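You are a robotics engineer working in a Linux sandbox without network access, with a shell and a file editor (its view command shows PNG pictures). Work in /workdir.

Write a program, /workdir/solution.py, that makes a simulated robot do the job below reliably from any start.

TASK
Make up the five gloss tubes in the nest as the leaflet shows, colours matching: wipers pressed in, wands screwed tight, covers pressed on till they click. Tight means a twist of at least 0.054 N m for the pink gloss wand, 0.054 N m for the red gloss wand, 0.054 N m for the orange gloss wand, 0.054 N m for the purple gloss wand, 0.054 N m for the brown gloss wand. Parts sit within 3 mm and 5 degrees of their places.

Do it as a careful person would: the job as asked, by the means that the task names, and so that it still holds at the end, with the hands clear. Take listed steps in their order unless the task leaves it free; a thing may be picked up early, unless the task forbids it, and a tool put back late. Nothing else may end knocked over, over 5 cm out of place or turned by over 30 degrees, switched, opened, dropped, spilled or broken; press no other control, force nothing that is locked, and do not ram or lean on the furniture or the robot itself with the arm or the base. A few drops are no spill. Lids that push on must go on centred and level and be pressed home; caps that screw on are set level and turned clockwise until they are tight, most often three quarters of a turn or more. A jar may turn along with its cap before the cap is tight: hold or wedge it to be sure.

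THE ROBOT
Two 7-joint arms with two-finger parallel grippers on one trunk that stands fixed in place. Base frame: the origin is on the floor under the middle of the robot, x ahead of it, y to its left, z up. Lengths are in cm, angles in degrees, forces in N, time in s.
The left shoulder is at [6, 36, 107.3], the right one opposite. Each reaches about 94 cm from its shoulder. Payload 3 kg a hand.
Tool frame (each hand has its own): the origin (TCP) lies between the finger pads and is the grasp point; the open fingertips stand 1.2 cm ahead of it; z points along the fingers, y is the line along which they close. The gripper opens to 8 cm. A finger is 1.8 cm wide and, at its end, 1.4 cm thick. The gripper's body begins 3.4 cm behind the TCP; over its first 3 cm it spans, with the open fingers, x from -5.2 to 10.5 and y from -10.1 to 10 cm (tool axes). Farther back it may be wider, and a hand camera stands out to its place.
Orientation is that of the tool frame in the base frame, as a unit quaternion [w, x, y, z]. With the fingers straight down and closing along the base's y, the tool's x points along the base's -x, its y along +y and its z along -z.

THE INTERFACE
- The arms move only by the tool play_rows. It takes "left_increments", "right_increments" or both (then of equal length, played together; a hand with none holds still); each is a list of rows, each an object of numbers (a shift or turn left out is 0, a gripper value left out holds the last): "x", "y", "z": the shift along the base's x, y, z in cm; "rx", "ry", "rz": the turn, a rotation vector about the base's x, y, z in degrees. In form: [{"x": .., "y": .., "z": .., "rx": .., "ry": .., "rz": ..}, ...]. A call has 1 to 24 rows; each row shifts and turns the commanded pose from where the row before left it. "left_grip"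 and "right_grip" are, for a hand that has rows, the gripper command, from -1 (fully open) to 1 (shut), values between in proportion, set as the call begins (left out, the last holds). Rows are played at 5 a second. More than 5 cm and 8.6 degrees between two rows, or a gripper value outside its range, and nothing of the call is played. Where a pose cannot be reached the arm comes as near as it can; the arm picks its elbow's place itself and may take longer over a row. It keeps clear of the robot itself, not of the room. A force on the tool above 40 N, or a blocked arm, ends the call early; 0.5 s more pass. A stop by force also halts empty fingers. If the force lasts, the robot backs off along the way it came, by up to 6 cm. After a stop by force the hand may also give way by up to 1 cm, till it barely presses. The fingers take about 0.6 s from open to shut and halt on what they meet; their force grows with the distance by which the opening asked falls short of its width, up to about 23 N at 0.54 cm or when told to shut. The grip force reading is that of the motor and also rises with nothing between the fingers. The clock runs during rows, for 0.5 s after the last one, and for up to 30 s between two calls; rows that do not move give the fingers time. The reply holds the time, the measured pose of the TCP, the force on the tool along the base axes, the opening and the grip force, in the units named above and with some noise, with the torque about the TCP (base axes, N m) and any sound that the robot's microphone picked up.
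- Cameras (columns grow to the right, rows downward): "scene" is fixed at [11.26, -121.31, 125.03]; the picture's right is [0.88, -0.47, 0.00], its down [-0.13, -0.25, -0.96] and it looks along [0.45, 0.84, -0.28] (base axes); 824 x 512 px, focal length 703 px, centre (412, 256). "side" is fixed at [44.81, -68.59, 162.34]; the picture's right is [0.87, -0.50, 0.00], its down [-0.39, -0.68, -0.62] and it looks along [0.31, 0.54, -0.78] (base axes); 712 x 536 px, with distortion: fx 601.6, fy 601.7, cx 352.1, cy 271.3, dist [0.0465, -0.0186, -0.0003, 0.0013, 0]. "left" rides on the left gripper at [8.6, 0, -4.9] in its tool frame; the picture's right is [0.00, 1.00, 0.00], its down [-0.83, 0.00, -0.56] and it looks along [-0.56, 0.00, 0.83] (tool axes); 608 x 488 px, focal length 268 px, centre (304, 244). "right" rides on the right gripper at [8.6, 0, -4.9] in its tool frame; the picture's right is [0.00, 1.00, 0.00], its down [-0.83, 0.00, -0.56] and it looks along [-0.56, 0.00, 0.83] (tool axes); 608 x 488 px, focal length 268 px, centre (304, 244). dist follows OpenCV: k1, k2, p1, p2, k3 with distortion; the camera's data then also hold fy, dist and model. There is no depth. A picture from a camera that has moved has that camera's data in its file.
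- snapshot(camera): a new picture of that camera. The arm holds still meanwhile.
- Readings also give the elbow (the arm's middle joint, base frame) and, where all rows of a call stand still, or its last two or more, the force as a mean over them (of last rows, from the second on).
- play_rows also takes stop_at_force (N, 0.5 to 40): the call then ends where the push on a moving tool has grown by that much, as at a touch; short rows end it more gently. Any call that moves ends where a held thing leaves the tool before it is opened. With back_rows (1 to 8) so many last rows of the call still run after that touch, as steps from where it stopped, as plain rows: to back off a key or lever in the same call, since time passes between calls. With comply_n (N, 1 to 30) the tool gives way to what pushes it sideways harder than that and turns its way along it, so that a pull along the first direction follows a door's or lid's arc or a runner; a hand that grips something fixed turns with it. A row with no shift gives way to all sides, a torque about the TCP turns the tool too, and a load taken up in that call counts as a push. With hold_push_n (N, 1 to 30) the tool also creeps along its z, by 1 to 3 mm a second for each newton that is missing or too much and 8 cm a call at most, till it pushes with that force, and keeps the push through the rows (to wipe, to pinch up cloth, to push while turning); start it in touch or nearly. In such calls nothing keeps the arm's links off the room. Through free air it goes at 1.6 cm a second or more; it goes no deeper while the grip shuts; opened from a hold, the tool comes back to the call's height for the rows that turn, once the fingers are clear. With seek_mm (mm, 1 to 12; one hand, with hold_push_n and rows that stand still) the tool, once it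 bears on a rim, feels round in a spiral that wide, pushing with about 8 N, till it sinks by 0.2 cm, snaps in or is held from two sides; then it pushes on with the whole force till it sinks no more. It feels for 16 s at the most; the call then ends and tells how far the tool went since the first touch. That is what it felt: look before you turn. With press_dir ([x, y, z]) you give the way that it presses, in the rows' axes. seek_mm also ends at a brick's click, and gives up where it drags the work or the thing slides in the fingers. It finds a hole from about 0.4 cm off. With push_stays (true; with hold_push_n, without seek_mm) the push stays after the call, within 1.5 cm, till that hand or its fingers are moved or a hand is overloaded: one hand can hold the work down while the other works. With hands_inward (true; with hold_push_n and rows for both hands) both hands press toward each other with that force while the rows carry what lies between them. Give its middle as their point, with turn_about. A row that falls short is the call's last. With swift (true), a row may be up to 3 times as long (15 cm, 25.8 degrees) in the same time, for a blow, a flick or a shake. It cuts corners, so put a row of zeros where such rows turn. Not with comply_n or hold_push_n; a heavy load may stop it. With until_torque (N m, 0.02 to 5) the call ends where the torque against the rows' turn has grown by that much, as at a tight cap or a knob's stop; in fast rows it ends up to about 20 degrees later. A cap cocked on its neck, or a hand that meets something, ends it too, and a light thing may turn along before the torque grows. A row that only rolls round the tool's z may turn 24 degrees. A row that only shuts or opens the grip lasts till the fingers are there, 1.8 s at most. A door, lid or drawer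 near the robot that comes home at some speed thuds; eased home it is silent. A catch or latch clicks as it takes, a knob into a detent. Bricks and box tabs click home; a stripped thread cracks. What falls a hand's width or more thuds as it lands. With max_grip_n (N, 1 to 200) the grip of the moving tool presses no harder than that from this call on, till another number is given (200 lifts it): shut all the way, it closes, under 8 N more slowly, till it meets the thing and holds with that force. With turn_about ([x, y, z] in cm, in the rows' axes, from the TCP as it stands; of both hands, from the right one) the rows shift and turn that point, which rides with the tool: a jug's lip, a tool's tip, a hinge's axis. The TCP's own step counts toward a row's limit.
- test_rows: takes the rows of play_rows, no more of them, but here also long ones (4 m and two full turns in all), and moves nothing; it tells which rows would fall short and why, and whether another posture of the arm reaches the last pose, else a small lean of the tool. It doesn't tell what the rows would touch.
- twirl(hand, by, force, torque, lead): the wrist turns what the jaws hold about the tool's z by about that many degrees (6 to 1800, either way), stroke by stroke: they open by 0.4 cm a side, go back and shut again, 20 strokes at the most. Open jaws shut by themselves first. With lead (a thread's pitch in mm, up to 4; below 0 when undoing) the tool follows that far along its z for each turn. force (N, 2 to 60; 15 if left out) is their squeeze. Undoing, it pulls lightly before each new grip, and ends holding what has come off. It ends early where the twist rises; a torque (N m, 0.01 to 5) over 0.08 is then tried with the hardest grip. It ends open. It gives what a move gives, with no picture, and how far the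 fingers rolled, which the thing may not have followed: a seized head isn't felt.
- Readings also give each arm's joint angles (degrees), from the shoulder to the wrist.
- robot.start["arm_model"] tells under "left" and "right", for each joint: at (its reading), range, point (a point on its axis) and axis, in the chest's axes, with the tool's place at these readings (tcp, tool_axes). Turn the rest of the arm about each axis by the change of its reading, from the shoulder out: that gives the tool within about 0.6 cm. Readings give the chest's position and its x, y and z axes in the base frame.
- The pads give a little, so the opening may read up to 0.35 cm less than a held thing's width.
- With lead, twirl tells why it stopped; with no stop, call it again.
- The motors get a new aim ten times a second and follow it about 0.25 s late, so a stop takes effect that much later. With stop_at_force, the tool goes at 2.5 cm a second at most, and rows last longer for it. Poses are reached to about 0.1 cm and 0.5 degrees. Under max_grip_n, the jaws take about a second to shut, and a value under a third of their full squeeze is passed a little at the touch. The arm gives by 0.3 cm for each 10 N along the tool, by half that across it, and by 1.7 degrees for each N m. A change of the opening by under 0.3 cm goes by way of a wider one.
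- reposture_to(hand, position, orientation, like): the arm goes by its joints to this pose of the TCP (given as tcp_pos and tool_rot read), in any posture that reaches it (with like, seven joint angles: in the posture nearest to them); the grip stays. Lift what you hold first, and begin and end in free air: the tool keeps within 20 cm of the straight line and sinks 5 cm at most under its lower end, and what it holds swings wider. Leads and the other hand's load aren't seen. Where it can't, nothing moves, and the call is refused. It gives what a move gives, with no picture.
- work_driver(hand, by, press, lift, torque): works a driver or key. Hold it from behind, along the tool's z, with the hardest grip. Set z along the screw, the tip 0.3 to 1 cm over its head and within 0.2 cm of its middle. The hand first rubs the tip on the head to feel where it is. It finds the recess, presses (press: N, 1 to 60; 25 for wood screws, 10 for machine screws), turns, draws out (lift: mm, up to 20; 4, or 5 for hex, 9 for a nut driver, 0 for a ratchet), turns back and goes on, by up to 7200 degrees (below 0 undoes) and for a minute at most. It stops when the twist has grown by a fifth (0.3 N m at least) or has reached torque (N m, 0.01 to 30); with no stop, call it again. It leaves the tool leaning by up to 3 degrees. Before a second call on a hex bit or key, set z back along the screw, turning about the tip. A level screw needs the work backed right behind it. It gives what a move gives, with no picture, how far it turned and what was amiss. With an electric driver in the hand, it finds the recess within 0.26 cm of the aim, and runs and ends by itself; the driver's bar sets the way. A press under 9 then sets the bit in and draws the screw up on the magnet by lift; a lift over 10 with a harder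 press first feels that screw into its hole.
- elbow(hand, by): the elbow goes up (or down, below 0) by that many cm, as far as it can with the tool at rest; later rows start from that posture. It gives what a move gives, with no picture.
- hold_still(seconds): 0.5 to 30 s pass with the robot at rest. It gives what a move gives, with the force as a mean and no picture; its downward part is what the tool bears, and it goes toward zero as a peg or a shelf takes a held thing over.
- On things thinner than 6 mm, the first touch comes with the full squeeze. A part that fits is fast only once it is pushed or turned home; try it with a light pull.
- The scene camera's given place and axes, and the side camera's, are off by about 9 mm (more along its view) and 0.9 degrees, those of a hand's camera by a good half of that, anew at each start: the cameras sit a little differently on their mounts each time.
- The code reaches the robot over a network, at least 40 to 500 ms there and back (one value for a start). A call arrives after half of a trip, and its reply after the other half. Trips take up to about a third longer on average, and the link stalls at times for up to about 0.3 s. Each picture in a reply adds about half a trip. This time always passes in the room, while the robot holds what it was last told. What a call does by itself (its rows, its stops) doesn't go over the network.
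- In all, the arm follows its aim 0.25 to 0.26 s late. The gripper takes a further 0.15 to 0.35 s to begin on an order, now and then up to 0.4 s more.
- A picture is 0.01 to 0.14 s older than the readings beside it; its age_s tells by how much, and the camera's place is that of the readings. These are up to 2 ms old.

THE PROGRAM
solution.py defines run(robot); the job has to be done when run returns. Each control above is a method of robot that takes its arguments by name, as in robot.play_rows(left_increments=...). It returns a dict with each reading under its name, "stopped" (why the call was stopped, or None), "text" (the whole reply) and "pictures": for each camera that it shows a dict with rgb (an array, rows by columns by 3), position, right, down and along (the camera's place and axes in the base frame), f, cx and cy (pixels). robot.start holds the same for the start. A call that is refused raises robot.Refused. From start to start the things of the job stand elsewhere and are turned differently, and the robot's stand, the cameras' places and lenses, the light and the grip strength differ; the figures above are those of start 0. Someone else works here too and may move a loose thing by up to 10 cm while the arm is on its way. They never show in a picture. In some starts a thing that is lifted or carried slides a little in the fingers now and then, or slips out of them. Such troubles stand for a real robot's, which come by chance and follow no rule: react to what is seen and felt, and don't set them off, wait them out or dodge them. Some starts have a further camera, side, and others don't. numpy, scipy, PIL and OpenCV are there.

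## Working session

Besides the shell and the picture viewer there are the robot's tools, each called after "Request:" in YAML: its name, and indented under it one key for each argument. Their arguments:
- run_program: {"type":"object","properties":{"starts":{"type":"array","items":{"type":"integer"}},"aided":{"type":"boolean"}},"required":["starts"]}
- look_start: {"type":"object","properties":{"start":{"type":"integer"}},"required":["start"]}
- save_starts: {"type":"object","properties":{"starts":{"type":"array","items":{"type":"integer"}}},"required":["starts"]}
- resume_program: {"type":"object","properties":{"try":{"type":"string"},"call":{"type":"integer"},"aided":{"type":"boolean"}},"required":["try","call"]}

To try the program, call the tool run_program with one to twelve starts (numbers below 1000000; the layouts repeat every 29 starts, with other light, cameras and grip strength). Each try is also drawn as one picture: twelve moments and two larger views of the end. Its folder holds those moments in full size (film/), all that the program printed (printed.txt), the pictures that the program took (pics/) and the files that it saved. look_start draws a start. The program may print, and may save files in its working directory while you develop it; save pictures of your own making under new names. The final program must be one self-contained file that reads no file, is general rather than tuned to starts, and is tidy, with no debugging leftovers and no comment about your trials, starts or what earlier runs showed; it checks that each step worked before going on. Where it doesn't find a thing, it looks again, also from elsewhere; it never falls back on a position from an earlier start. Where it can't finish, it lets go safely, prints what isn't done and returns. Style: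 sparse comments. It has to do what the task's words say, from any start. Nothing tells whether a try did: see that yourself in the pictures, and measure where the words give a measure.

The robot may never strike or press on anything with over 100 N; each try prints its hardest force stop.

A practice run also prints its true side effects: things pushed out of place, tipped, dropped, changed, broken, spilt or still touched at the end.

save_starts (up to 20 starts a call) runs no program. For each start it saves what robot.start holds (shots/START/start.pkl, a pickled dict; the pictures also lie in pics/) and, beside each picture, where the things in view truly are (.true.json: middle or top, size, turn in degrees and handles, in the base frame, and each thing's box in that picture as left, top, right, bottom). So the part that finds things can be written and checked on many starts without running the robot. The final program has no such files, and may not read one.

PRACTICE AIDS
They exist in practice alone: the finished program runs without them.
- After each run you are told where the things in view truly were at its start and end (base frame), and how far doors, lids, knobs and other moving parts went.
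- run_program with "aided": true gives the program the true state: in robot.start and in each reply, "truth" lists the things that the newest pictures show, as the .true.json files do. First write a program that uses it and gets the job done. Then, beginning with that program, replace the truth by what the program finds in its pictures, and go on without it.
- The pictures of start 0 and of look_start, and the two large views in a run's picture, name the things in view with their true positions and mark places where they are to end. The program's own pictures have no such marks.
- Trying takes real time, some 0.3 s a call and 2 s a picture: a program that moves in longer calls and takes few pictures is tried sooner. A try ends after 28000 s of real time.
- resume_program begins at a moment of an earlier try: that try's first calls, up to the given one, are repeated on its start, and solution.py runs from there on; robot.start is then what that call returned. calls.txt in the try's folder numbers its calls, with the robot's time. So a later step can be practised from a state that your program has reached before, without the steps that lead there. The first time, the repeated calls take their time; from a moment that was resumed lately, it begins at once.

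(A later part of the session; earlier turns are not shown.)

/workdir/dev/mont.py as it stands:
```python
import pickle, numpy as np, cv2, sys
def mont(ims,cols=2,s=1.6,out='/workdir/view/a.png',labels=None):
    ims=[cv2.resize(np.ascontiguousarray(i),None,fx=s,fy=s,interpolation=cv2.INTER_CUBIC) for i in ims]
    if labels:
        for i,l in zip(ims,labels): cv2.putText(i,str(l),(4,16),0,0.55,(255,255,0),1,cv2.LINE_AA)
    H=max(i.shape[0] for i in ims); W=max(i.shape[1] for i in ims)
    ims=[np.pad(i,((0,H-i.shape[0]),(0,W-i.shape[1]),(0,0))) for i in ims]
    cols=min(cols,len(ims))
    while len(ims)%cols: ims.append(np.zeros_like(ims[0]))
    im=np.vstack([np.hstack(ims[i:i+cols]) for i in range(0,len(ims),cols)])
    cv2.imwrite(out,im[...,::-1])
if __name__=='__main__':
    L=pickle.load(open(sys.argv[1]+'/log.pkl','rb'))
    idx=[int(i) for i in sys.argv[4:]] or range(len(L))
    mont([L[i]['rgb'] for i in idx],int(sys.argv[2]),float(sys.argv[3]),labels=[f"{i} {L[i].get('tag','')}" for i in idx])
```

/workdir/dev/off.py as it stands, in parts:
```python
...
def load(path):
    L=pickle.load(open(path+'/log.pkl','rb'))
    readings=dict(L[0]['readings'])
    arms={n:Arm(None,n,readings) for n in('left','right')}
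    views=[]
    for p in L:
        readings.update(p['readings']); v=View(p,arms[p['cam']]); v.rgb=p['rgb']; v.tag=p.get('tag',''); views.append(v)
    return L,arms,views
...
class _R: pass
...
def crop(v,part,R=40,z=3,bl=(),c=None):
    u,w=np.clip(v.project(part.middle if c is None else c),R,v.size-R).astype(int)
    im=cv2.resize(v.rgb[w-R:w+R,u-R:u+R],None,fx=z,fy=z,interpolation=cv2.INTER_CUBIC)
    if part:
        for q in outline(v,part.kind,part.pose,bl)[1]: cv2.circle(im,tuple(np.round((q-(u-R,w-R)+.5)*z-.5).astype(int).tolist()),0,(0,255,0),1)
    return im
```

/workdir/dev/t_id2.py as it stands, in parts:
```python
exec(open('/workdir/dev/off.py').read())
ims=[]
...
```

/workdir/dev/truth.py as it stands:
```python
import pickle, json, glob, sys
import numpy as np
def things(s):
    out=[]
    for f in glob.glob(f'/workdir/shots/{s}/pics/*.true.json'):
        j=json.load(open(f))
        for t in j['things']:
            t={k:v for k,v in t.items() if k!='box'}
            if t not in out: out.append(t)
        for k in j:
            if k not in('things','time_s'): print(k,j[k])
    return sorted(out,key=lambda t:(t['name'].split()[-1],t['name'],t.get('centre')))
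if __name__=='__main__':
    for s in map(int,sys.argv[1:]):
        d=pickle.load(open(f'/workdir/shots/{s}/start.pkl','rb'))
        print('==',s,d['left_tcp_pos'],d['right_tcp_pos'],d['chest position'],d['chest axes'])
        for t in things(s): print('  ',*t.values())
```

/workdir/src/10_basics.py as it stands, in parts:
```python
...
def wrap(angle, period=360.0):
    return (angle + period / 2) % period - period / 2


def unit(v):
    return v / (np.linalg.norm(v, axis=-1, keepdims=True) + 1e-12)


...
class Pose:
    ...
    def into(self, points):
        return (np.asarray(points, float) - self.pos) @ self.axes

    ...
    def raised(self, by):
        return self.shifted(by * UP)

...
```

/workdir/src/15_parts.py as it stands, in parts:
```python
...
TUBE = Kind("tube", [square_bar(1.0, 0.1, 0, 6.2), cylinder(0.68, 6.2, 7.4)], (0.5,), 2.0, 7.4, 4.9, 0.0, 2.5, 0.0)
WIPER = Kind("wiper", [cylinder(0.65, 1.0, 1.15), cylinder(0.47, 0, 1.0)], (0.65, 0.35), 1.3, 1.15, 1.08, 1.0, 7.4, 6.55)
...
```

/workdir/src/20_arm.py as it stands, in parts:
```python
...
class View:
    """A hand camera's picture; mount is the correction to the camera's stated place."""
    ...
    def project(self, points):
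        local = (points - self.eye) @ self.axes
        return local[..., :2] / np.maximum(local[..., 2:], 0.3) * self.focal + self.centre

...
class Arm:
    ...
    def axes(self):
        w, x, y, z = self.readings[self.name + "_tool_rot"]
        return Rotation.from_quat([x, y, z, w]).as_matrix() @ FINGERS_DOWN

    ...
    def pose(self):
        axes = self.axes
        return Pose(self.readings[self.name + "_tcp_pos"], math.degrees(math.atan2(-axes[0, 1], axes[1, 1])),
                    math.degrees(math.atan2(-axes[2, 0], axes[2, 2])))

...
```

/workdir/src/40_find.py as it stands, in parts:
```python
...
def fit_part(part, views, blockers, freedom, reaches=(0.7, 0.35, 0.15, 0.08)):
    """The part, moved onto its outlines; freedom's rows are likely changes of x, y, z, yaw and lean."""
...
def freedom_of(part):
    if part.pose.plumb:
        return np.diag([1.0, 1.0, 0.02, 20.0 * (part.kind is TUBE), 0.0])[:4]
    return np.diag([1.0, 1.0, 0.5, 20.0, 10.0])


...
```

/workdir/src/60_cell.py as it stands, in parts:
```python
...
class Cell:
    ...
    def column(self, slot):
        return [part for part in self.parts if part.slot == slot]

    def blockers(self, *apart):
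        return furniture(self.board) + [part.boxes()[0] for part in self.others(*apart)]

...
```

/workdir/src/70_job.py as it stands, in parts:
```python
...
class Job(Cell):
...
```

```bash
cd /workdir; awk '/^>pick/{n++} n==1' runs/013_start21/trace.txt | grep -v pic | head -42 | cut -c1-230
```

```text
   #57 t98.9 r play_ 24 [] [ 38.04 -50.03 110.36] 20.0 0.2 F[0.3, -0.5, 0.4] T-0.01 o2.96 
   #58 t99.8 r play_ 1 [] [ 38.05 -50.02 110.37] 20.0 0.2 F[-0.1, 0.3, 0.5] T0.02 o2.96 
   #60 t104.5 l play_ 19 [0.275] [80.95 17.85 86.54] -40.3 0.3 F[-0.5, 0.3, 1.0] T-0.01 o2.9 
   #63 t106.9 l play_ 6 [0.275] [75.3  22.76 86.53] -40.7 -0.0 F[-0.3, -0.2, 0.1] T0.01 o2.9 
=measure brown tube True agree 0.89 at [75.27 22.51 75.9 ] 52.1 0.0 moved [-0.01 -0.   -0.  ] 2.7 err [-0.03  0.01 -0.  ]
   #65 t108.5 l play_ 3 [] [75.25 22.61 86.52] -38.3 -0.0 F[0.6, 0.2, -0.2] T0.01 o2.9 
   #66 t111.6 l play_ 12 [5] [75.11 22.3  81.41] -37.9 -0.1 F[-0.2, 0.1, 0.0] T0.01 o2.9 
   #67 t113.2 l play_ 5 [5] [75.24 22.51 80.72] -37.9 -0.1 F[0.8, -0.9, 0.2] T-0.01 o2.9 
   #68 t115.5 l play_ 6 [200, 1.0] [75.24 22.51 80.73] -37.9 -0.1 F[0.4, 0.1, 0.5] T0.0 o1.94 
   #70 t117.7 l play_ 6 [] [75.36 22.57 82.01] -37.9 0.1 F[-0.2, 0.0, -0.1] T0.0 o1.94 inhand [ 0.05 -0.03  0.02] tilt 0
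   #71 t120.0 l play_ 8 [] [75.35 22.65 90.06] -37.9 0.1 F[0.0, -0.7, -1.4] T0.0 o1.94 inhand [ 0.05 -0.01 -0.03] tilt 0
>insert brown tube 4 left cost 0.2 from [75.28 22.51 80.8 ] 319 0 to [62.46 -5.99 81.6 ] 270 0
   #73 t123.6 l play_ 14 [] [ 62.45 -12.88  90.08] -89.9 -0.0 F[-0.4, -0.3, 0.2] T0.03 o1.94 inhand [-0.    0.05 -0.05] tilt 1
   #76 t125.9 l play_ 6 [] [62.42 -6.22 90.09] -89.9 -0.2 F[-1.1, 0.0, -0.1] T-0.02 o1.94 inhand [ 0.05 -0.02  0.04] tilt 1
   #78 t129.3 l play_ 12 [4] [62.5  -5.89 84.75] -89.9 -0.2 F[0.1, -0.2, 0.3] T0.02 o1.94 inhand [-0.02 -0.   -0.02] tilt 1
   #79 t130.3 l play_ 2 [] [62.43 -6.04 84.75] -89.9 -0.2 F[0.3, 0.2, -0.1] T0.01 o1.94 inhand [ 0.03  0.07 -0.02] tilt 1
   #80 t131.4 l play_ 2 [] [62.44 -6.02 84.76] -89.8 0.0 F[0.3, -0.5, -1.3] T0.0 o1.94 inhand [ 0.06  0.06 -0.03] tilt 0
   #81 t132.5 l play_ 2 [] [62.55 -5.99 84.74] -89.8 0.0 F[1.0, -0.2, 0.0] T0.01 o1.94 inhand [-0.01 -0.05 -0.01] tilt 0
   #82 t133.6 l play_ 2 [] [62.5  -5.89 84.77] -90.4 0.2 F[0.5, 0.3, 0.9] T0.03 o1.94 inhand [-0.01  0.   -0.04] tilt 1
   #83 t134.6 l play_ 2 [] [62.42 -5.93 84.62] -89.8 -0.5 F[-0.1, 0.9, -0.1] T0.02 o1.94 inhand [ 0.04 -0.02  0.01] tilt 0
   #84 t135.8 l play_ 2 [] [62.46 -6.03 84.7 ] -89.8 0.0 F[0.7, 0.3, 0.3] T0.01 o1.94 inhand [-0.05  0.04  0.03] tilt 0
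   #85 t136.9 l play_ 2 [] [62.42 -5.92 84.76] -89.8 0.2 F[0.4, -0.3, -0.4] T-0.02 o1.94 inhand [ 0.06 -0.02 -0.03] tilt 1
   #86 t137.9 l play_ 2 [] [62.42 -5.93 84.76] -89.8 0.2 F[-0.7, 0.3, 0.1] T0.05 o1.94 inhand [ 0.05 -0.02 -0.03] tilt 1
   #87 t139.4 l play_ 4 [4] [62.51 -6.   84.35] -90.3 -0.5 F[0.1, -0.5, -1.1] T0.0 o1.94 inhand [-0.03 -0.01 -0.02] tilt 0
   #88 t140.5 l play_ 2 [] [62.48 -6.   84.29] -89.8 -0.1 F[0.7, -1.1, -0.6] T-0.01 o1.94 inhand [-0.03  0.02  0.04] tilt 0
   #90 t142.9 l play_ 9 [2.5] [62.55 -5.96 83.74] -89.8 -0.1 F[0.2, 0.1, -0.3] T0.01 o1.94 stopped in row 7 (left hand): the force on the tool changed by as much as was asked; the commanded pose now lies on the row's line, as far 
   #91 t144.3 l play_ 4 [] [62.49 -6.03 84.85] -89.8 -0.2 F[-0.3, 0.6, -0.5] T0.02 o1.94 inhand [ 0.04  0.01 -0.02] tilt 1
   #92 t145.4 l play_ 2 [4] [62.38 -6.08 84.75] -90.3 0.1 F[-0.5, -0.2, -0.1] T0.01 o1.94 inhand [-0.    0.02 -0.02] tilt 1
   #93 t146.5 l play_ 2 [] [62.47 -6.06 84.76] -89.7 -0.1 F[-0.5, -0.3, 0.2] T0.0 o1.94 inhand [ 0.02  0.03 -0.03] tilt 0
   #94 t148.0 l play_ 4 [4] [62.54 -6.1  84.27] -89.8 -0.1 F[0.2, 0.2, -0.2] T-0.01 o1.94 inhand [-0.03 -0.04  0.06] tilt 0
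   #95 t149.1 l play_ 2 [] [62.51 -6.11 84.38] -90.3 0.1 F[0.8, -0.7, 0.3] T-0.02 o1.94 inhand [-0.03 -0.01  0.05] tilt 1
   #96 t150.1 l play_ 2 [] [62.44 -6.03 84.34] -89.8 -0.3 F[0.2, 0.4, 0.1] T-0.02 o1.94 inhand [ 0.04 -0.04 -0.01] tilt 0
   #97 t151.2 l play_ 2 [] [62.45 -6.16 84.36] -89.9 0.2 F[-0.7, -0.2, -0.6] T0.0 o1.94 inhand [ 0.02 -0.05 -0.03] tilt 0
   #98 t152.3 l play_ 2 [] [62.5  -5.98 84.33] -89.8 -0.2 F[-0.3, -0.2, 0.1] T0.02 o1.94 inhand [-0.01 -0.    0.  ] tilt 0
   #99 t153.3 l play_ 2 [] [62.4  -6.04 84.35] -89.8 -0.2 F[-0.8, -0.9, -0.2] T0.0 o1.94 inhand [ 0.03 -0.   -0.02] tilt 0
   #100 t154.4 l play_ 2 [] [62.44 -6.06 84.34] -90.2 -0.1 F[-0.7, -0.2, -0.3] T0.0 o1.94 inhand [ 0.01 -0.04 -0.01] tilt 0
   #102 t157.5 l play_ 10 [2.5] [62.46 -5.98 83.53] -90.2 -0.1 F[0.4, 0.8, -0.5] T0.03 o1.94 stopped in row 10 (left hand): the force on the tool changed by as much as was asked; the commanded pose now lies on the row's line, as f
   #103 t159.1 l play_ 5 [] [62.5  -5.91 84.8 ] -90.2 -0.1 F[0.1, 0.8, 0.3] T0.01 o1.94 inhand [0.06 0.   0.03] tilt 0
   #104 t160.2 l play_ 2 [4] [62.51 -5.94 84.7 ] -90.2 -0.1 F[0.4, -0.1, 0.3] T0.0 o1.94 inhand [ 0.03 -0.01  0.03] tilt 0
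   #105 t161.3 l play_ 2 [] [62.36 -5.88 84.69] -89.7 0.2 F[0.6, -0.6, 0.2] T-0.01 o1.94 inhand [0.   0.04 0.04] tilt 1
   #106 t162.4 l play_ 2 [] [62.38 -5.87 84.74] -89.7 0.0 F[0.4, 0.5, -0.6] T0.01 o1.94 inhand [ 0.01  0.02 -0.01] tilt 0
   #107 t163.5 l play_ 2 [] [62.52 -5.9  84.77] -90.2 -0.1 F[0.5, -0.1, -0.6] T0.03 o1.94 inhand [-0.03 -0.02 -0.04] tilt 0
```

```bash
cd /workdir && cat > dev/tr.py <<'E'
import sys,re
# usage: tr.py run [section regex] [occurrence] ; without regex: summary
L=open(f'/workdir/runs/{sys.argv[1]}/trace.txt').read().splitlines()
def short(l):
    l=re.sub(r'stopped in row (\d+) \(\w+ hand\): the force on the tool changed by as much as was asked; the commanded pose[^;]*?(?= heard| inhand|$)',r'TOUCH\1',l)
    l=l.replace('play_ ','').replace('the commanded pose is now the measured one','').replace(', ',',')
    return re.sub(r' +',' ',l).replace('[ ','[').replace(' ]',']')[:int(__import__('os').environ.get('W',260))]
if len(sys.argv)==2:
    for l in L:
        if l[0] in '>!' or l.startswith('=measure'): print(short(l))
elif sys.argv[2].isdigit():
    n=0
    for l in L:
        m=re.match(r' +#(\d+)',l)
        if m: n=int(m[1])
        if int(sys.argv[2])<=n<=int(sys.argv[3]): print(short(l))
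else:
    n=0;on=False
    for l in L:
        if l[0]=='>':
            on=bool(re.search(sys.argv[2],l)); n+=on
            if len(sys.argv)>3: on=on and str(n) in sys.argv[3:]
        if on and not re.search(r'play_ 2 \[\]',l): print(short(l))
E
python3 dev/tr.py 013_start18 'insert white' 1;python3 dev/tr.py 013_start18 'press white' 1; python3 dev/tr.py 013_start18 'insert brown wand|screw brown|insert brown cover|press brown'
```

```text
>insert white wiper 4 right cost 0.1 from [55.44 18.55 79.12] 90 0 to [57.52 -20.95 85.27] 60 0
 #261 t419.1 r 13 [] [61.01 -14.75 87.42] 60.3 -0.4 F[1.2,0.1,0.0] T-0.01 o1.21 stops so far: 1,the hardest at 40 N 
 #262 pic 51
 #264 t421.7 r 6 [] [57.57 -20.98 87.21] 59.9 0.1 F[-0.4,0.4,0.5] T0.01 o1.21 stops so far: 1,the hardest at 40 N 
 #265 pic 52
=measure brown tube True agree 0.94 at [57.5 -20.97 76.65] 89.6 0.0 moved [-0.02 -0.02 0.] -0.4 err [-0. 0.03 -0.05]
 #266 t423.3 r 2 [4] [57.49 -21. 87.02] 59.9 0.1 F[-0.3,-0.5,-0.6] T0.01 o1.21 stops so far: 1,the hardest at 40 N 
 #268 t426.1 r 4 [4] [57.52 -21.01 86.52] 59.9 0.1 F[-1.1,0.4,0.0] T0.0 o1.21 stops so far: 1,the hardest at 40 N 
 #272 pic 53
 #273 t432.5 r 9 [2.5] [57.47 -20.92 85.61] 59.9 0.1 F[0.1,0.2,-0.5] T-0.02 o1.21 stops so far: 1,the hardest at 40 N 
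 #274 t434.8 r 8 [2.5] [57.5 -20.98 85.33] 59.9 0.1 F[0.5,1.0,0.6] T0.01 o1.21 stops so far: 1,the hardest at 40 N TOUCH7
 #275 t437.1 r 6 [200,0.44999999999999996] [57.51 -20.97 85.33] 59.9 0.1 F[-0.3,-0.3,0.1] T-0.01 o2.22 stops so far: 1,the hardest at 40 N 
 #276 t438.5 r 3 [] [57.58 -20.9 86.6] 59.9 0.1 F[-0.3,0.6,-0.3] T0.0 o2.22 stops so far: 1,the hardest at 40 N 
>press white wiper 
 #278 t440.5 r 5 [1.0] [57.42 -20.96 86.87] 59.7 0.2 F[0.3,0.0,-0.4] T0.02 o0.0 stops so far: 1,the hardest at 40 N 
 #279 t442.5 r 6 [200,1.0] [57.42 -20.96 86.87] 59.7 0.2 F[-0.6,1.3,-0.3] T0.02 o0.0 stops so far: 1,the hardest at 40 N 
 #280 t446.6 r 24 [8] [57.44 -21.02 85.51] 59.7 0.2 F[0.1,-0.4,0.1] T-0.01 o0.0 heard: snap stops so far: 1,the hardest at 40 N TOUCH17
 #281 t448.0 r 3 [] [57.58 -20.99 85.83] 59.7 -0.3 F[-1.0,0.6,-0.5] T-0.03 o0.0 stops so far: 1,the hardest at 40 N 
 #282 t449.4 r 3 [] [57.39 -20.92 86.74] 60.3 0.0 F[0.3,-0.3,0.0] T-0.03 o0.0 stops so far: 1,the hardest at 40 N 
 #283 pic 54
>insert brown wand 4 right cost 0.9 from [55.48 -32.46 83.41] 45 0 to [57.5 -20.97 84.99] 60 0
 #470 t717.3 r 9 [] [61.12 -14.81 92.43] 60.2 0.4 F[1.0,0.5,0.7] T0.02 o1.75 stops so far: 1,the hardest at 40 N 
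 #471 pic 82
 #473 t719.9 r 6 [] [57.48 -21.25 92.88] 60.2 0.4 F[0.9,-0.2,-0.2] T0.0 o1.75 stops so far: 1,the hardest at 40 N 
 #474 pic 83
=measure white wiper True agree 0.69 at [57.5 -20.98 83.19] 60.1 0.0 moved [0.01 -0.01 -0.] 0.0 
 #475 t721.8 r 3 [4] [57.46 -21.02 92.02] 60.2 0.4 F[0.8,0.0,0.8] T-0.02 o1.75 stops so far: 1,the hardest at 40 N 
 #476 t723.3 r 4 [4] [57.38 -20.95 91.62] 60.3 0.2 F[0.6,-0.3,-0.1] T0.03 o1.75 stops so far: 1,the hardest at 40 N 
 #480 pic 84
 #481 t729.8 r 9 [2.5] [57.43 -21.02 90.84] 60.1 0.2 F[0.0,0.8,0.0] T0.01 o1.75 stops so far: 1,the hardest at 40 N 
 #482 t734.5 r 20 [4] [57.41 -21.04 85.53] 59.8 -0.1 F[-0.4,0.1,0.0] T0.01 o1.75 stops so far: 1,the hardest at 40 N 
 #483 t736.7 r 9 [2.5] [57.44 -21.01 85.06] 59.8 0.1 F[0.3,0.1,0.3] T-0.03 o1.75 stops so far: 1,the hardest at 40 N TOUCH7
 #484 t739.1 r 6 [200,0.32499999999999996] [57.44 -21.01 85.06] 59.8 0.1 F[0.0,-0.2,0.2] T0.0 o2.74 stops so far: 1,the hardest at 40 N 
 #485 t740.6 r 4 [] [57.39 -21.17 87.87] 59.8 0.1 F[-0.5,0.4,0.1] T0.01 o2.74 stops so far: 1,the hardest at 40 N 
>screw brown wand 
 #487 t742.7 r 5 [0.32499999999999996] [57.55 -20.93 88.] 59.8 0.1 F[0.3,-0.2,-0.1] T0.01 o2.74 stops so far: 1,the hardest at 40 N 
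 #488 t745.3 r 9 [5] [57.5 -20.94 84.95] 59.7 0.3 F[-0.1,-0.4,0.2] T0.03 o2.74 stops so far: 1,the hardest at 40 N 
 #497 t804.2 r twirl 0 [1000,15,0.08,2.5] [57.53 -21. 84.5] -62.4 0.7 F[-0.2,0.0,-1.2] T0.01 o2.87 stops so far: 1,the hardest at 40 N fingers rolled: 672.0 strokes: 6 stopped: the twist at the wrist rose to the torque asked for 
 #498 t806.2 r 6 [200,0.32499999999999996] [57.53 -21. 84.5] -62.4 0.7 F[0.1,0.6,-0.2] T-0.02 o2.71 stops so far: 1,the hardest at 40 N 
 #499 t810.5 r 18 [] [57.52 -20.96 84.55] 61.2 0.4 F[0.7,0.4,1.3] T-0.04 o2.71 stops so far: 1,the hardest at 40 N 
 #500 t813.1 r 6 [12,1.0] [57.52 -20.96 84.54] 61.2 0.4 F[0.0,0.0,0.2] T0.0 o1.77 stops so far: 1,the hardest at 40 N 
 #501 t814.7 r 4 [] [57.52 -20.98 84.54] 57.0 0.4 F[-0.7,-0.5,0.1] T0.06 o1.77 stops so far: 1,the hardest at 40 N 
 #502 t816.2 r 4 [] [57.53 -20.95 84.52] 52.6 0.2 F[-0.1,-0.1,-0.9] T0.18 o1.79 stops so far: 1,the hardest at 40 N 
 #503 t817.8 r 4 [] [57.54 -20.97 84.52] 48.2 0.3 F[-1.0,-0.5,0.0] T0.12 o1.79 stops so far: 1,the hardest at 40 N 
 #504 t819.4 r 4 [] [57.52 -20.92 84.53] 43.3 0.1 F[0.3,-0.9,0.8] T0.06 o1.8 stops so far: 1,the hardest at 40 N 
 #505 t820.9 r 4 [] [57.52 -20.98 84.52] 38.8 0.3 F[-0.1,-0.9,-0.5] T0.09 o1.83 stops so far: 1,the hardest at 40 N 
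 #506 t822.5 r 4 [] [57.58 -20.97 84.52] 34.3 0.3 F[-0.5,0.5,0.2] T0.01 o1.78 stops so far: 1,the hardest at 40 N 
 #507 t824.8 r 6 [200,0.32499999999999996] [57.6 -20.98 84.53] 34.3 0.2 F[0.4,-0.8,-0.2] T-0.02 o2.71 stops so far: 1,the hardest at 40 N 
 #508 t826.4 r 4 [] [57.6 -21.01 87.25] 34.3 0.1 F[-0.3,0.3,0.1] T0.03 o2.71 stops so far: 1,the hardest at 40 N 
 #509 pic 85
>insert brown cover 4 right cost 0.1 from [69.19 -50.92 77.24] 0 0 to [57.5 -20.98 85.14] 60 0
 #700 t1271.7 r 14 [] [61.01 -14.9 88.49] 60.3 -0.7 F[0.6,-0.1,0.2] T0.0 o2.08 stops so far: 1,the hardest at 40 N 
 #701 pic 110
 #703 t1274.3 r 6 [] [57.4 -21.19 88.55] 59.9 -0.1 F[0.2,0.5,0.5] T0.01 o2.08 stops so far: 1,the hardest at 40 N 
 #704 pic 111
=measure brown wand True agree 0.52 at [57.5 -20.95 77.35] 60.1 0.0 moved [-0. 0.03 0.] 0.0 
 #705 t1276.1 r 3 [4] [57.54 -20.95 87.93] 60.4 -0.9 F[-0.2,0.3,-0.2] T0.01 o2.08 stops so far: 1,the hardest at 40 N 
 #711 t1283.3 r 3 [4] [57.58 -20.96 87.62] 59.6 -0.4 F[-0.2,0.0,-0.4] T-0.02 o2.08 stops so far: 1,the hardest at 40 N 
 #713 pic 112
 #714 t1287.4 r 9 [2.5] [57.41 -20.93 86.66] 60.1 -0.5 F[-0.5,-0.3,0.1] T0.01 o2.08 stops so far: 1,the hardest at 40 N 
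 #715 t1289.2 r 5 [4] [57.57 -21.02 85.5] 60.1 -0.5 F[0.3,0.5,-0.3] T-0.02 o2.08 stops so far: 1,the hardest at 40 N 
 #716 t1291.1 r 9 [2.5] [57.54 -20.97 85.2] 60.1 -0.5 F[0.2,0.0,0.5] T-0.01 o2.08 stops so far: 1,the hardest at 40 N TOUCH6
 #717 t1293.5 r 6 [200,0.23750000000000004] [57.54 -20.97 85.2] 60.1 -0.5 F[-0.3,0.6,0.8] T0.02 o3.09 stops so far: 1,the hardest at 40 N 
 #718 t1295.2 r 5 [] [57.49 -21.03 88.79] 60.1 -0.5 F[0.7,-0.2,0.1] T0.02 o3.09 stops so far: 1,the hardest at 40 N 
>press brown cover 
 #720 t1297.3 r 5 [1.0] [57.57 -20.94 88.58] 60.1 -0.5 F[-0.1,-0.3,0.0] T0.0 o0.0 stops so far: 1,the hardest at 40 N 
 #721 t1299.3 r 6 [200,1.0] [57.57 -20.94 88.58] 60.1 -0.5 F[0.2,0.5,-0.3] T-0.02 o0.0 stops so far: 1,the hardest at 40 N 
 #722 t1302.8 r 24 [8] [57.56 -20.87 87.53] 60.1 0.1 F[0.5,0.2,0.4] T0.03 o0.0 heard: snap stops so far: 1,the hardest at 40 N TOUCH14
 #723 t1304.2 r 3 [] [57.4 -20.9 87.77] 60.1 0.1 F[-0.5,0.4,-0.1] T0.01 o0.0 stops so far: 1,the hardest at 40 N 
 #724 t1305.6 r 3 [] [57.56 -20.98 88.66] 60.1 0.1 F[-0.6,0.4,-0.3] T0.02 o0.0 stops so far: 1,the hardest at 40 N 
 #725 pic 113
```

```bash
cd /workdir && sed -i "s/    l=l.replace('play_ ','')/    l=re.sub(r'stops so far: \\\\d+, the hardest at \\\\d+ N','',l).replace('play_ ','')/" dev/tr.py && python3 dev/tr.py 013_start21 'insert brown tube|insert orange tube' | grep -E "TOUCH|^>" | cut -c1-130; echo; python3 dev/tr.py 013_start18 'orange tube' | grep -v pic| cut -c1-200; echo;  python3 dev/tr.py 013_start6 'pink tube' | grep -v pic | head -44 | cut -c1-160
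```

```text
>insert brown tube 4 left cost 0.2 from [75.28 22.51 80.8] 319 0 to [62.46 -5.99 81.6] 270 0
 #90 t142.9 l 9 [2.5] [62.55 -5.96 83.74] -89.8 -0.1 F[0.2,0.1,-0.3] T0.01 o1.94 TOUCH7 inhand [0.01 -0.05 -0.01] tilt 0
 #102 t157.5 l 10 [2.5] [62.46 -5.98 83.53] -90.2 -0.1 F[0.4,0.8,-0.5] T0.03 o1.94 TOUCH10 inhand [-0.01 0.04 0.] tilt 0
 #117 t175.0 l 9 [2.5] [62.46 -5.93 83.65] -90.2 -0.0 F[-0.6,-0.6,-0.2] T-0.02 o1.94 TOUCH8 inhand [0.05 0.04 -0.02] tilt 0
 #136 t197.1 l 10 [2.5] [62.57 -6.04 83.86] -89.9 -0.4 F[-0.1,0.8,-0.4] T0.04 o1.94 TOUCH9 inhand [0.03 0.03 -0.03] tilt 0
 #149 t212.4 l 9 [2.5] [62.39 -5.91 83.84] -89.9 -0.1 F[0.3,-0.3,0.1] T0.02 o1.94 TOUCH8 inhand [0.06 0.01 -0.01] tilt 0
 #165 t230.3 l 8 [2.5] [62.55 -6.14 83.93] -90.1 -0.3 F[-0.8,-0.1,0.4] T-0.03 o1.94 TOUCH6 inhand [0.03 0.05 0.] tilt 0
 #186 t254.1 l 10 [2.5] [62.47 -5.91 83.82] -89.8 -0.1 F[0.4,0.0,-0.1] T-0.03 o1.94 TOUCH8 inhand [-0.04 0.03 0.01] tilt 0
>insert orange tube 2 right cost 0.1 from [54.54 14.11 80.83] 69 0 to [62.45 4.01 81.6] 90 0
 #354 t462.3 r 8 [2.5] [62.45 3.95 81.61] 90.5 0.1 F[1.0,0.3,-0.2] T0.01 o1.93 TOUCH5 inhand [0. -0.05 -0.02] tilt 0

>plan_stopover orange tube 2 
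 #139 t233.8 l 24 [0.275] [74.58 0.64 93.91] -0.2 -20.9 F[0.5,-0.1,-0.2] T0.01 o2.87 
 #140 t235.7 l 6 [0.275] [81.69 0.67 87.] -0.2 -27.8 F[-0.4,-0.1,0.0] T0.01 o2.87 stopped in row 6 (left hand): the force on the tool passed its limit at 40 N (the readings are from after the stop); 
>plan_stopover orange tube 2 
 #234 t375.2 l 24 [0.275] [81.62 0.21 93.47] -0.7 -27.7 F[-0.5,-0.4,-0.1] T0.0 o2.88 
 #235 t376.8 l 4 [0.275] [81.95 0.47 87.01] -0.6 -28.0 F[-3.3,-0.5,5.5] T-0.04 o2.88 
 #238 t379.4 l 6 [0.275] [74.49 0.69 86.42] -0.1 -27.9 F[-0.4,0.2,0.2] T-0.06 o2.88 
=measure orange tube False agree 0.64 at [71.54 0.61 75.8] -0.4 51.7 moved [0. 0. 0.] 0.0 err [-0.46 0.09 0.8]

>plan_stopover pink tube 0 
 #258 t396.1 r 19 [] [37.89 -49.83 110.06] 20.0 -0.2 F[0.0,0.1,0.4] T0.01 o2.87 
 #260 t399.5 l 12 [0.275] [42.4 29.77 86.48] -69.9 -0.1 F[0.1,-0.7,-0.7] T-0.01 o2.86 
 #263 t402.1 l 6 [0.275] [40.66 36.32 86.27] -70.4 0.2 F[0.6,-0.2,0.4] T0.0 o2.86 
=measure pink tube True agree 0.93 at [42.16 31.34 75.93] 109.8 92.7 moved [0.05 -0.02 -0.08] -0.0 err [0.01 -0.09 -0.24]
 #265 t404.0 l 3 [] [40.39 36.29 86.47] -70.3 -1.2 F[-0.4,-0.3,0.4] T0.05 o2.86 
 #266 t409.0 l 21 [5] [40.36 36.32 76.96] -69.8 -1.5 F[0.3,-0.5,-0.5] T0.01 o2.86 
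 #267 t410.8 l 5 [5] [40.43 36.35 76.42] -70.2 -1.6 F[0.8,-0.1,0.5] T0.0 o2.86 
 #269 t414.3 l 6 [200,1.0] [40.39 36.33 76.37] -70.2 -1.6 F[-0.1,-0.6,0.2] T0.0 o1.95 
 #271 t416.7 l 6 [] [40.3 36.22 77.46] -70.2 -1.6 F[0.2,-0.4,-1.3] T-0.01 o1.95 inhand [0. -0.04 0.25] tilt 90
 #272 t419.3 l 9 [] [40.34 36.36 87.01] -70.2 -1.6 F[1.1,0.0,0.3] T-0.02 o1.95 inhand [-0.03 0.03 0.2] tilt 90
>put_down pink tube left cost 3.4 from [40.32 36.34 76.55] 290 0 to [40.37 -0.92 77.5] 315 1
 #274 t423.1 l 14 [] [40.46 -0.95 87.19] -45.1 1.5 F[-0.4,0.2,0.1] T0.03 o1.95 inhand [-0.09 -0.01 0.2] tilt 87
 #276 t428.3 l 20 [4] [40.38 -1.04 77.95] -45.1 0.7 F[-0.5,-0.8,0.2] T0.01 o1.95 inhand [-0.04 0.05 0.22] tilt 88
 #277 t430.3 l 6 [2] [40.34 -0.86 77.5] -45.1 1.2 F[0.0,0.7,0.1] T-0.04 o1.95 TOUCH6 inhand [-0.02 -0.05 0.29] tilt 87
 #278 t432.4 l 6 [200,0.275] [40.34 -0.87 77.5] -45.0 1.2 F[0.5,-0.2,0.2] T-0.01 o2.86 
 #279 t434.8 l 8 [] [40.26 -0.86 86.35] -45.0 1.2 F[-0.1,-1.3,-0.7] T0.0 o2.86 
 #281 t439.7 l 19 [] [38.05 49.91 110.59] -20.2 0.2 F[-0.9,0.9,-0.1] T0.01 o2.86 
 #283 t445.7 r 24 [0.275] [47.45 -16.04 91.75] 119.7 -0.0 F[0.2,-0.5,0.3] T-0.01 o2.87 
 #284 t448.6 r 11 [0.275] [40.69 -0.88 93.16] 135.0 44.9 F[-0.3,-0.3,0.1] T0.01 o2.87 
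 #287 t451.3 r 6 [0.275] [40.36 -0.93 86.7] 135.0 44.8 F[0.5,-0.2,-0.4] T0.02 o2.87 
=measure pink tube True agree 0.76 at [43.95 -4.56 76.62] 314.9 -89.6 moved [-0.16 0.09 -0.22] -0.1 err [-0.06 -0.04 -0.26]
 #289 t453.2 r 3 [] [40.37 -1.04 86.51] 135.0 44.8 F[-0.4,0.4,-0.5] T-0.02 o2.87 
 #290 t457.8 r 19 [5] [40.44 -1.36 77.83] 134.9 44.6 F[-0.4,-0.6,-0.9] T0.0 o2.87 
 #291 t459.4 r 4 [5] [40.42 -0.8 77.4] 134.8 44.9 F[-0.2,0.4,1.1] T0.01 o2.87 
 #295 t465.2 r 6 [200,1.0] [40.35 -0.98 77.43] 134.9 44.6 F[-0.5,0.1,1.1] T-0.03 o1.96 
 #297 t467.6 r 6 [] [40.31 -1.03 78.67] 135.1 44.8 F[-0.7,-0.6,0.4] T0.0 o1.96 inhand [-0.22 -0.01 0.22] tilt 90
 #298 t470.0 r 8 [] [40.31 -1.07 86.93] 134.7 44.6 F[0.6,0.4,-0.2] T0.01 o1.96 inhand [-0.22 0.02 0.15] tilt 90
>insert pink tube 0 right cost 14.0 from [40.52 -1.07 77.58] 495 45 to [51.75 3.96 81.72] 0 -45
 #300 t475.8 r 24 [] [47.58 -15.96 91.76] 0.6 -0.1 F[0.2,0.2,-0.7] T0.01 o1.96 inhand [-0.15 -0.03 0.17] tilt 45
 #301 t478.4 r 9 [] [58.6 3.86 90.39] 0.3 -44.8 F[0.8,-0.1,-0.7] T0.01 o1.96 inhand [-0.19 0.04 0.19] tilt 1
 #304 t481.9 r 6 [] [51.86 4.08 90.37] -0.1 -45.2 F[0.1,0.5,-0.3] T-0.01 o1.96 inhand [-0.23 0.02 0.11] tilt 0
 #306 t485.5 r 12 [4] [51.8 3.9 84.94] 0.0 -45.4 F[0.5,-0.3,-0.9] T-0.05 o1.96 inhand [-0.25 -0. 0.16] tilt 0
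 #315 t496.4 r 4 [4] [51.77 4.07 84.5] -0.0 -44.9 F[-1.1,0.4,-0.3] T0.0 o1.96 inhand [-0.18 0.03 0.17] tilt 1
 #318 t499.8 r 9 [2.5] [51.63 4.1 84.24] -0.1 -44.9 F[-0.2,-0.2,-0.7] T0.03 o1.96 TOUCH5 inhand [-0.25 0. 0.18] tilt 1
 #319 t501.4 r 4 [] [51.64 4.11 84.85] -0.1 -44.9 F[-1.0,0.1,0.0] T-0.03 o1.96 inhand [-0.27 -0.01 0.18] tilt 1
 #320 t502.6 r 2 [4] [51.76 3.99 84.98] 0.0 -45.1 F[0.7,0.0,-1.5] T0.0 o1.96 inhand [-0.17 0.01 0.17] tilt 0
 #321 t504.1 r 4 [4] [51.7 3.98 84.48] -0.0 -44.9 F[0.0,-0.4,0.1] T0.01 o1.96 inhand [-0.19 0.02 0.2] tilt 1
 #324 t507.4 r 9 [2.5] [51.72 4.01 84.23] -0.1 -45.0 F[0.8,-0.4,0.1] T0.02 o1.96 TOUCH4 inhand [-0.24 -0.01 0.18] tilt 0
 #325 t508.9 r 4 [] [51.75 4.06 84.98] -0.1 -44.9 F[0.0,-0.7,-0.4] T0.0 o1.96 inhand [-0.23 0.04 0.09] tilt 1
 #326 t510.1 r 2 [4] [51.56 3.95 84.94] -0.1 -44.9 F[-0.2,0.1,-0.1] T0.0 o1.96 inhand [-0.21 0.05 0.13] tilt 1
 #331 t516.4 r 4 [4] [51.53 3.92 84.52] 0.3 -45.0 F[-0.4,-0.7,0.5] T0.01 o1.96 inhand [-0.24 -0.02 0.19] tilt 1
 #335 t521.3 r 10 [2.5] [51.62 3.91 84.23] -0.2 -45.0 F[-0.2,-0.1,0.5] T0.0 o1.96 TOUCH7 inhand [-0.24 -0.01 0.18] tilt 0
 #336 t522.9 r 4 [] [51.59 3.98 84.87] -0.2 -45.0 F[0.3,-0.2,-1.0] T-0.01 o1.96 inhand [-0.18 0.02 0.2] tilt 0
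```

```bash
cd /workdir && cat >> dev/off.py <<'E'
class Log:
    def __init__(s,run):
        s.L=pickle.load(open(f'/workdir/runs/{run}/log.pkl','rb'))
    def view(s,i):
        p=dict(s.L[i]); p['rgb']=cv2.imdecode(p['rgb'],1); a=Arm(None,p['cam'],dict(p['readings']))
        last=[q for q in s.L if q['cam']==p['cam']][-1]; a.mount,a.white=last['mount'],last['white']
        v=View(p,a); v.rgb=p['rgb']; v.tag=p['tag']; return v
    def job(s,i):
        p=s.L[i]; r=_R(); r.start=p['readings']; j=Job(r); j.board=Pose(*s.L[-1]['board'])
        for q,(n,pose,slot) in zip(j.parts,p['parts']): q.pose=pose and Pose(*pose); q.slot=slot
        return j
    def truth(s,i,name):
        T=[t for t in s.L[i]['readings'].get('truth') or [] if t['name'].replace(' gloss','')==name]
        return T[0] if T else None
    def find(s,tag): return [i for i,p in enumerate(s.L) if __import__('re').search(tag,p['tag'])]
def named(j,n): return [p for p in j.parts if str(p)==n][0]
def show_fit(v,part,bl,R=70,z=3):
    im=crop(v,part,R,z,bl); u,w=np.clip(v.project(part.middle),R,v.size-R).astype(int)
    for m,c in((measure_outline,(255,255,0)),(measure_rims,(0,255,255))):
        for q in m(v,part,bl,.08)[1]: cv2.circle(im,tuple(np.round((q-(u-R,w-R)+.5)*z-.5).astype(int).tolist()),1,c,-1)
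    return im
E
cat > /tmp/t.py <<'E'
exec(open('/workdir/dev/off.py').read())
g=Log('013_start6'); I=g.find('pick pink tube'); print(I); ims=[]
for i in (I[0],I[3]):
    j=g.job(i+2); p=named(j,'pink tube'); bl=j.blockers(p)
    for k in(0,1,2): ims.append(show_fit(g.view(i+k),p,bl,110,2.5))
mont(ims,3,1)
E
python3 /tmp/t.py
```

```text
[45, 46, 47, 49, 50, 51]
```

View /workdir/view/a.png

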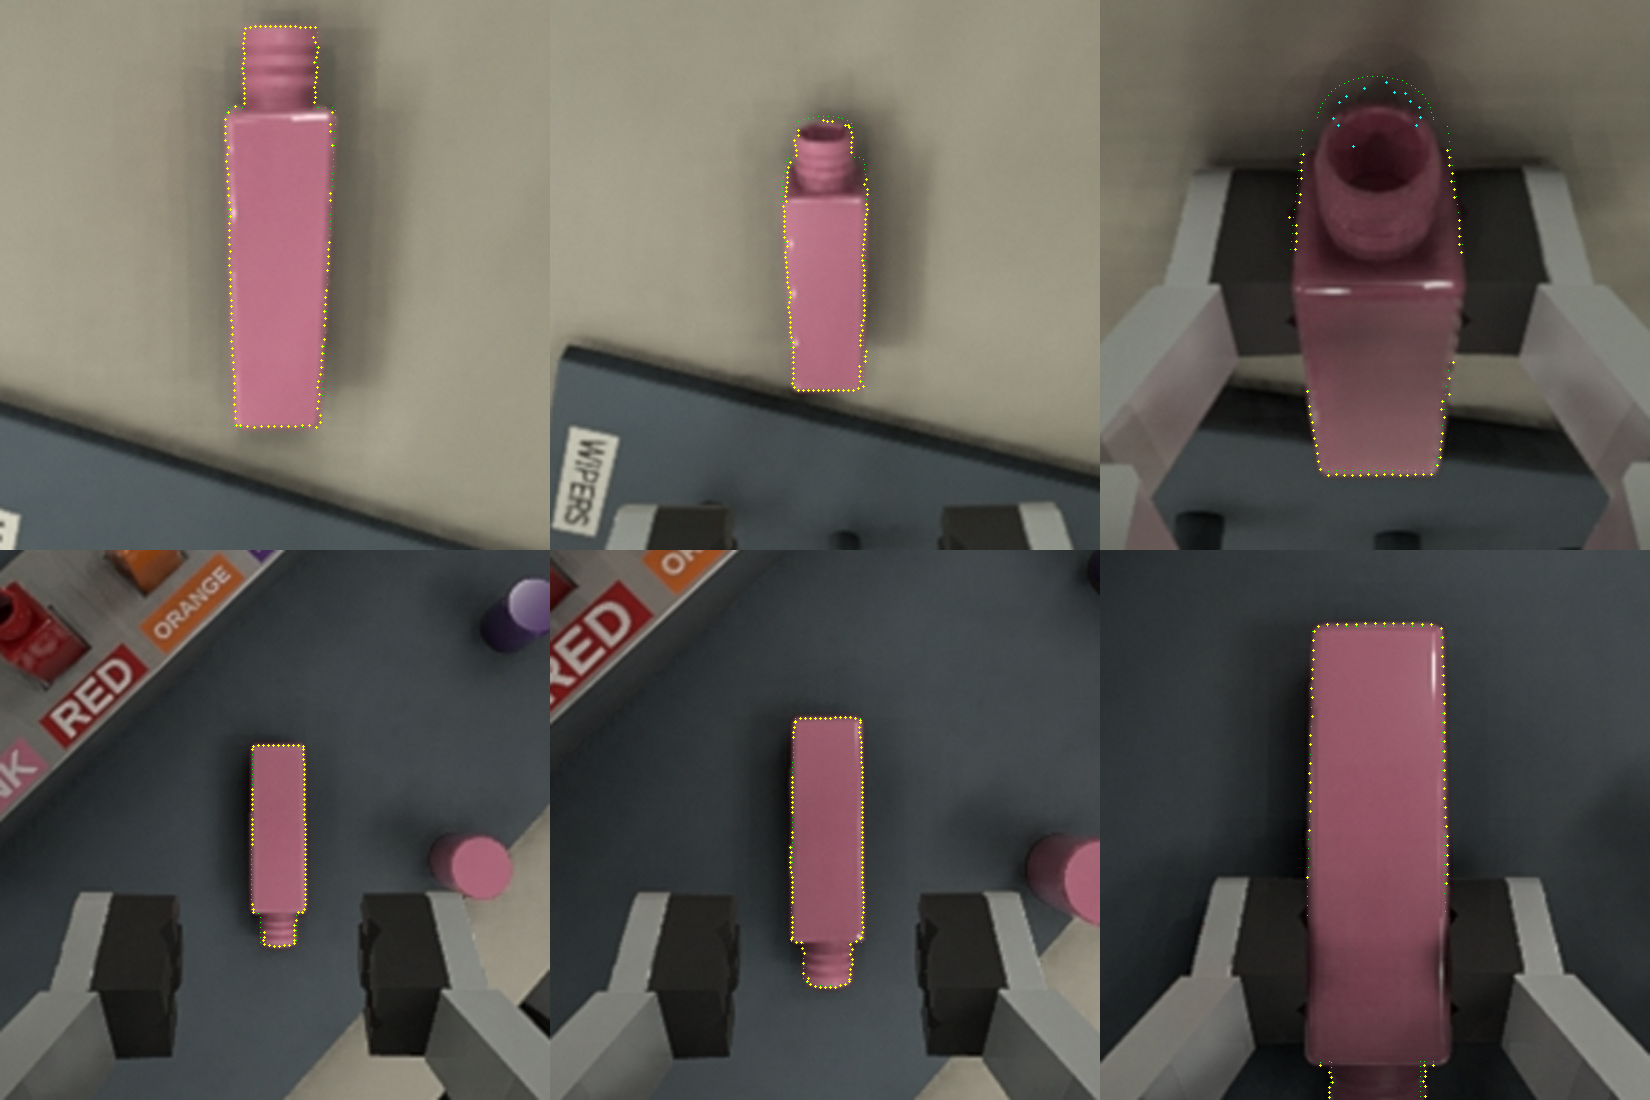

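```bash
cd /workdir && cat > dev/t_shape.py <<'E'
exec(open('/workdir/dev/off.py').read())
import collections
D=collections.defaultdict(list); ims=[]
for run in sys.argv[1:]:
    g=Log(run); I=g.find('^pick'); 
    for i in I:
        if not g.L[i]['held']: continue
        vs=[g.view(k) for k in range(i-4,i) if g.L[k]['tag']==g.L[i]['tag'] and not g.L[k]['held']]
        j=g.job(i); tool=g.view(i).tool
        p=min([q for q in j.parts if str(q)==g.L[i]['held'][0] and q.pose],key=lambda q:np.linalg.norm(q.middle-tool.pos)); bl=j.blockers(p)
        if not p.pose.plumb: continue
        p.pose=p.pose.raised(75.9-j.board.pos[2]); p=fit_part(p,vs,bl,freedom_of(p),(.15,.08))
        if p.kind is WIPER and len(ims)<4: ims+=[show_fit(v,p,bl,25,8) for v in vs]
        for v in vs:
            for m in(measure_outline,measure_rims):
                P,px,n=m(v,p,bl,.1)
                if not len(P): continue
                W=p.pose.out(P); r=((px-v.project(W))*n).sum(1)
                out=unit(P*(1,1,0))@p.pose.axes.T; k=((v.project(W+.01*out)-v.project(W))*n).sum(1)/.01
                for a,b,c,w in zip(P,r,k,W):
                    if abs(c)<.6*v.focal/np.linalg.norm(w-v.eye): continue
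                    rad=np.hypot(*a[:2]); key=(p.kind.name,m.__name__[8:],round(rad,1),'top' if abs(a[2]-p.kind.length)<.01 or (p.kind is TUBE and abs(a[2]-6.2)<.01) else 'bot' if a[2]<.01 else 'side')
                    if p.kind is TUBE and rad>1:
                        e=p.pose.into(v.eye); ang=abs(wrap(math.degrees(math.atan2(e[1],e[0])),90)); key=(*key[:2],'body',key[3],'face' if ang<15 else 'diag')
                        c=np.sign(c)*np.linalg.norm([((v.project(w+.01*e_)-v.project(w))*n[np.argmax((P==a).all(1))]).sum()/.01 for e_ in np.eye(3)])
                    D[key].append(b/c)
for k in sorted(D,key=str): print(*k,len(D[k]),np.percentile(D[k],[25,50,75]).round(3).tolist())
g=Log(sys.argv[1])
for tag,kind in(('insert white','tube'),('insert .* wand','wiper'),('insert .* cover','wand')):
    I=g.find(tag); slot=int(g.L[I[0]]['tag'][-1]); j=g.job(I[2]); p=j.column(slot)[-1]
    ims+=[show_fit(g.view(i),p,j.blockers(*j.column(slot)),*((25,8) if kind=='wiper' else (50,4))) for i in I[:2]]
mont(ims,4,1)
E
python3 dev/t_shape.py 013_start18 013_start6 013_start21
```

```text
cover outline 1.1 bot 219 [-0.04, -0.007, 0.012]
cover outline 1.1 side 270 [-0.028, 0.001, 0.02]
cover outline 1.1 top 612 [-0.022, -0.002, 0.012]
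cover rims 1.0 top 361 [-0.01, 0.02, 0.039]
cover rims 1.1 top 16 [-0.026, 0.008, 0.033]
tube outline body bot face 260 [-0.091, -0.072, -0.048]
tube outline body side face 839 [-0.035, -0.015, -0.002]
tube outline body top face 1434 [-0.035, -0.017, -0.005]
tube outline 0.7 side 48 [-0.011, 0.013, 0.03]
tube outline 0.7 top 348 [-0.013, 0.001, 0.019]
tube rims 0.5 top 579 [0.019, 0.033, 0.051]
wand outline 0.9 side 744 [-0.019, -0.002, 0.012]
wand outline 0.9 top 806 [-0.019, 0.0, 0.011]
wand rims 0.9 top 422 [-0.013, 0.015, 0.034]
wiper outline 0.5 bot 73 [-0.075, -0.051, 0.008]
wiper outline 0.5 side 22 [0.001, 0.023, 0.039]
wiper outline 0.6 side 245 [-0.003, 0.005, 0.011]
wiper outline 0.6 top 407 [0.011, 0.017, 0.024]
wiper outline 0.7 side 1 [0.013, 0.013, 0.013]
wiper rims 0.4 top 422 [-0.022, -0.007, 0.066]
wiper rims 0.6 top 414 [0.008, 0.014, 0.021]
wiper rims 0.7 top 18 [0.005, 0.01, 0.018]
```

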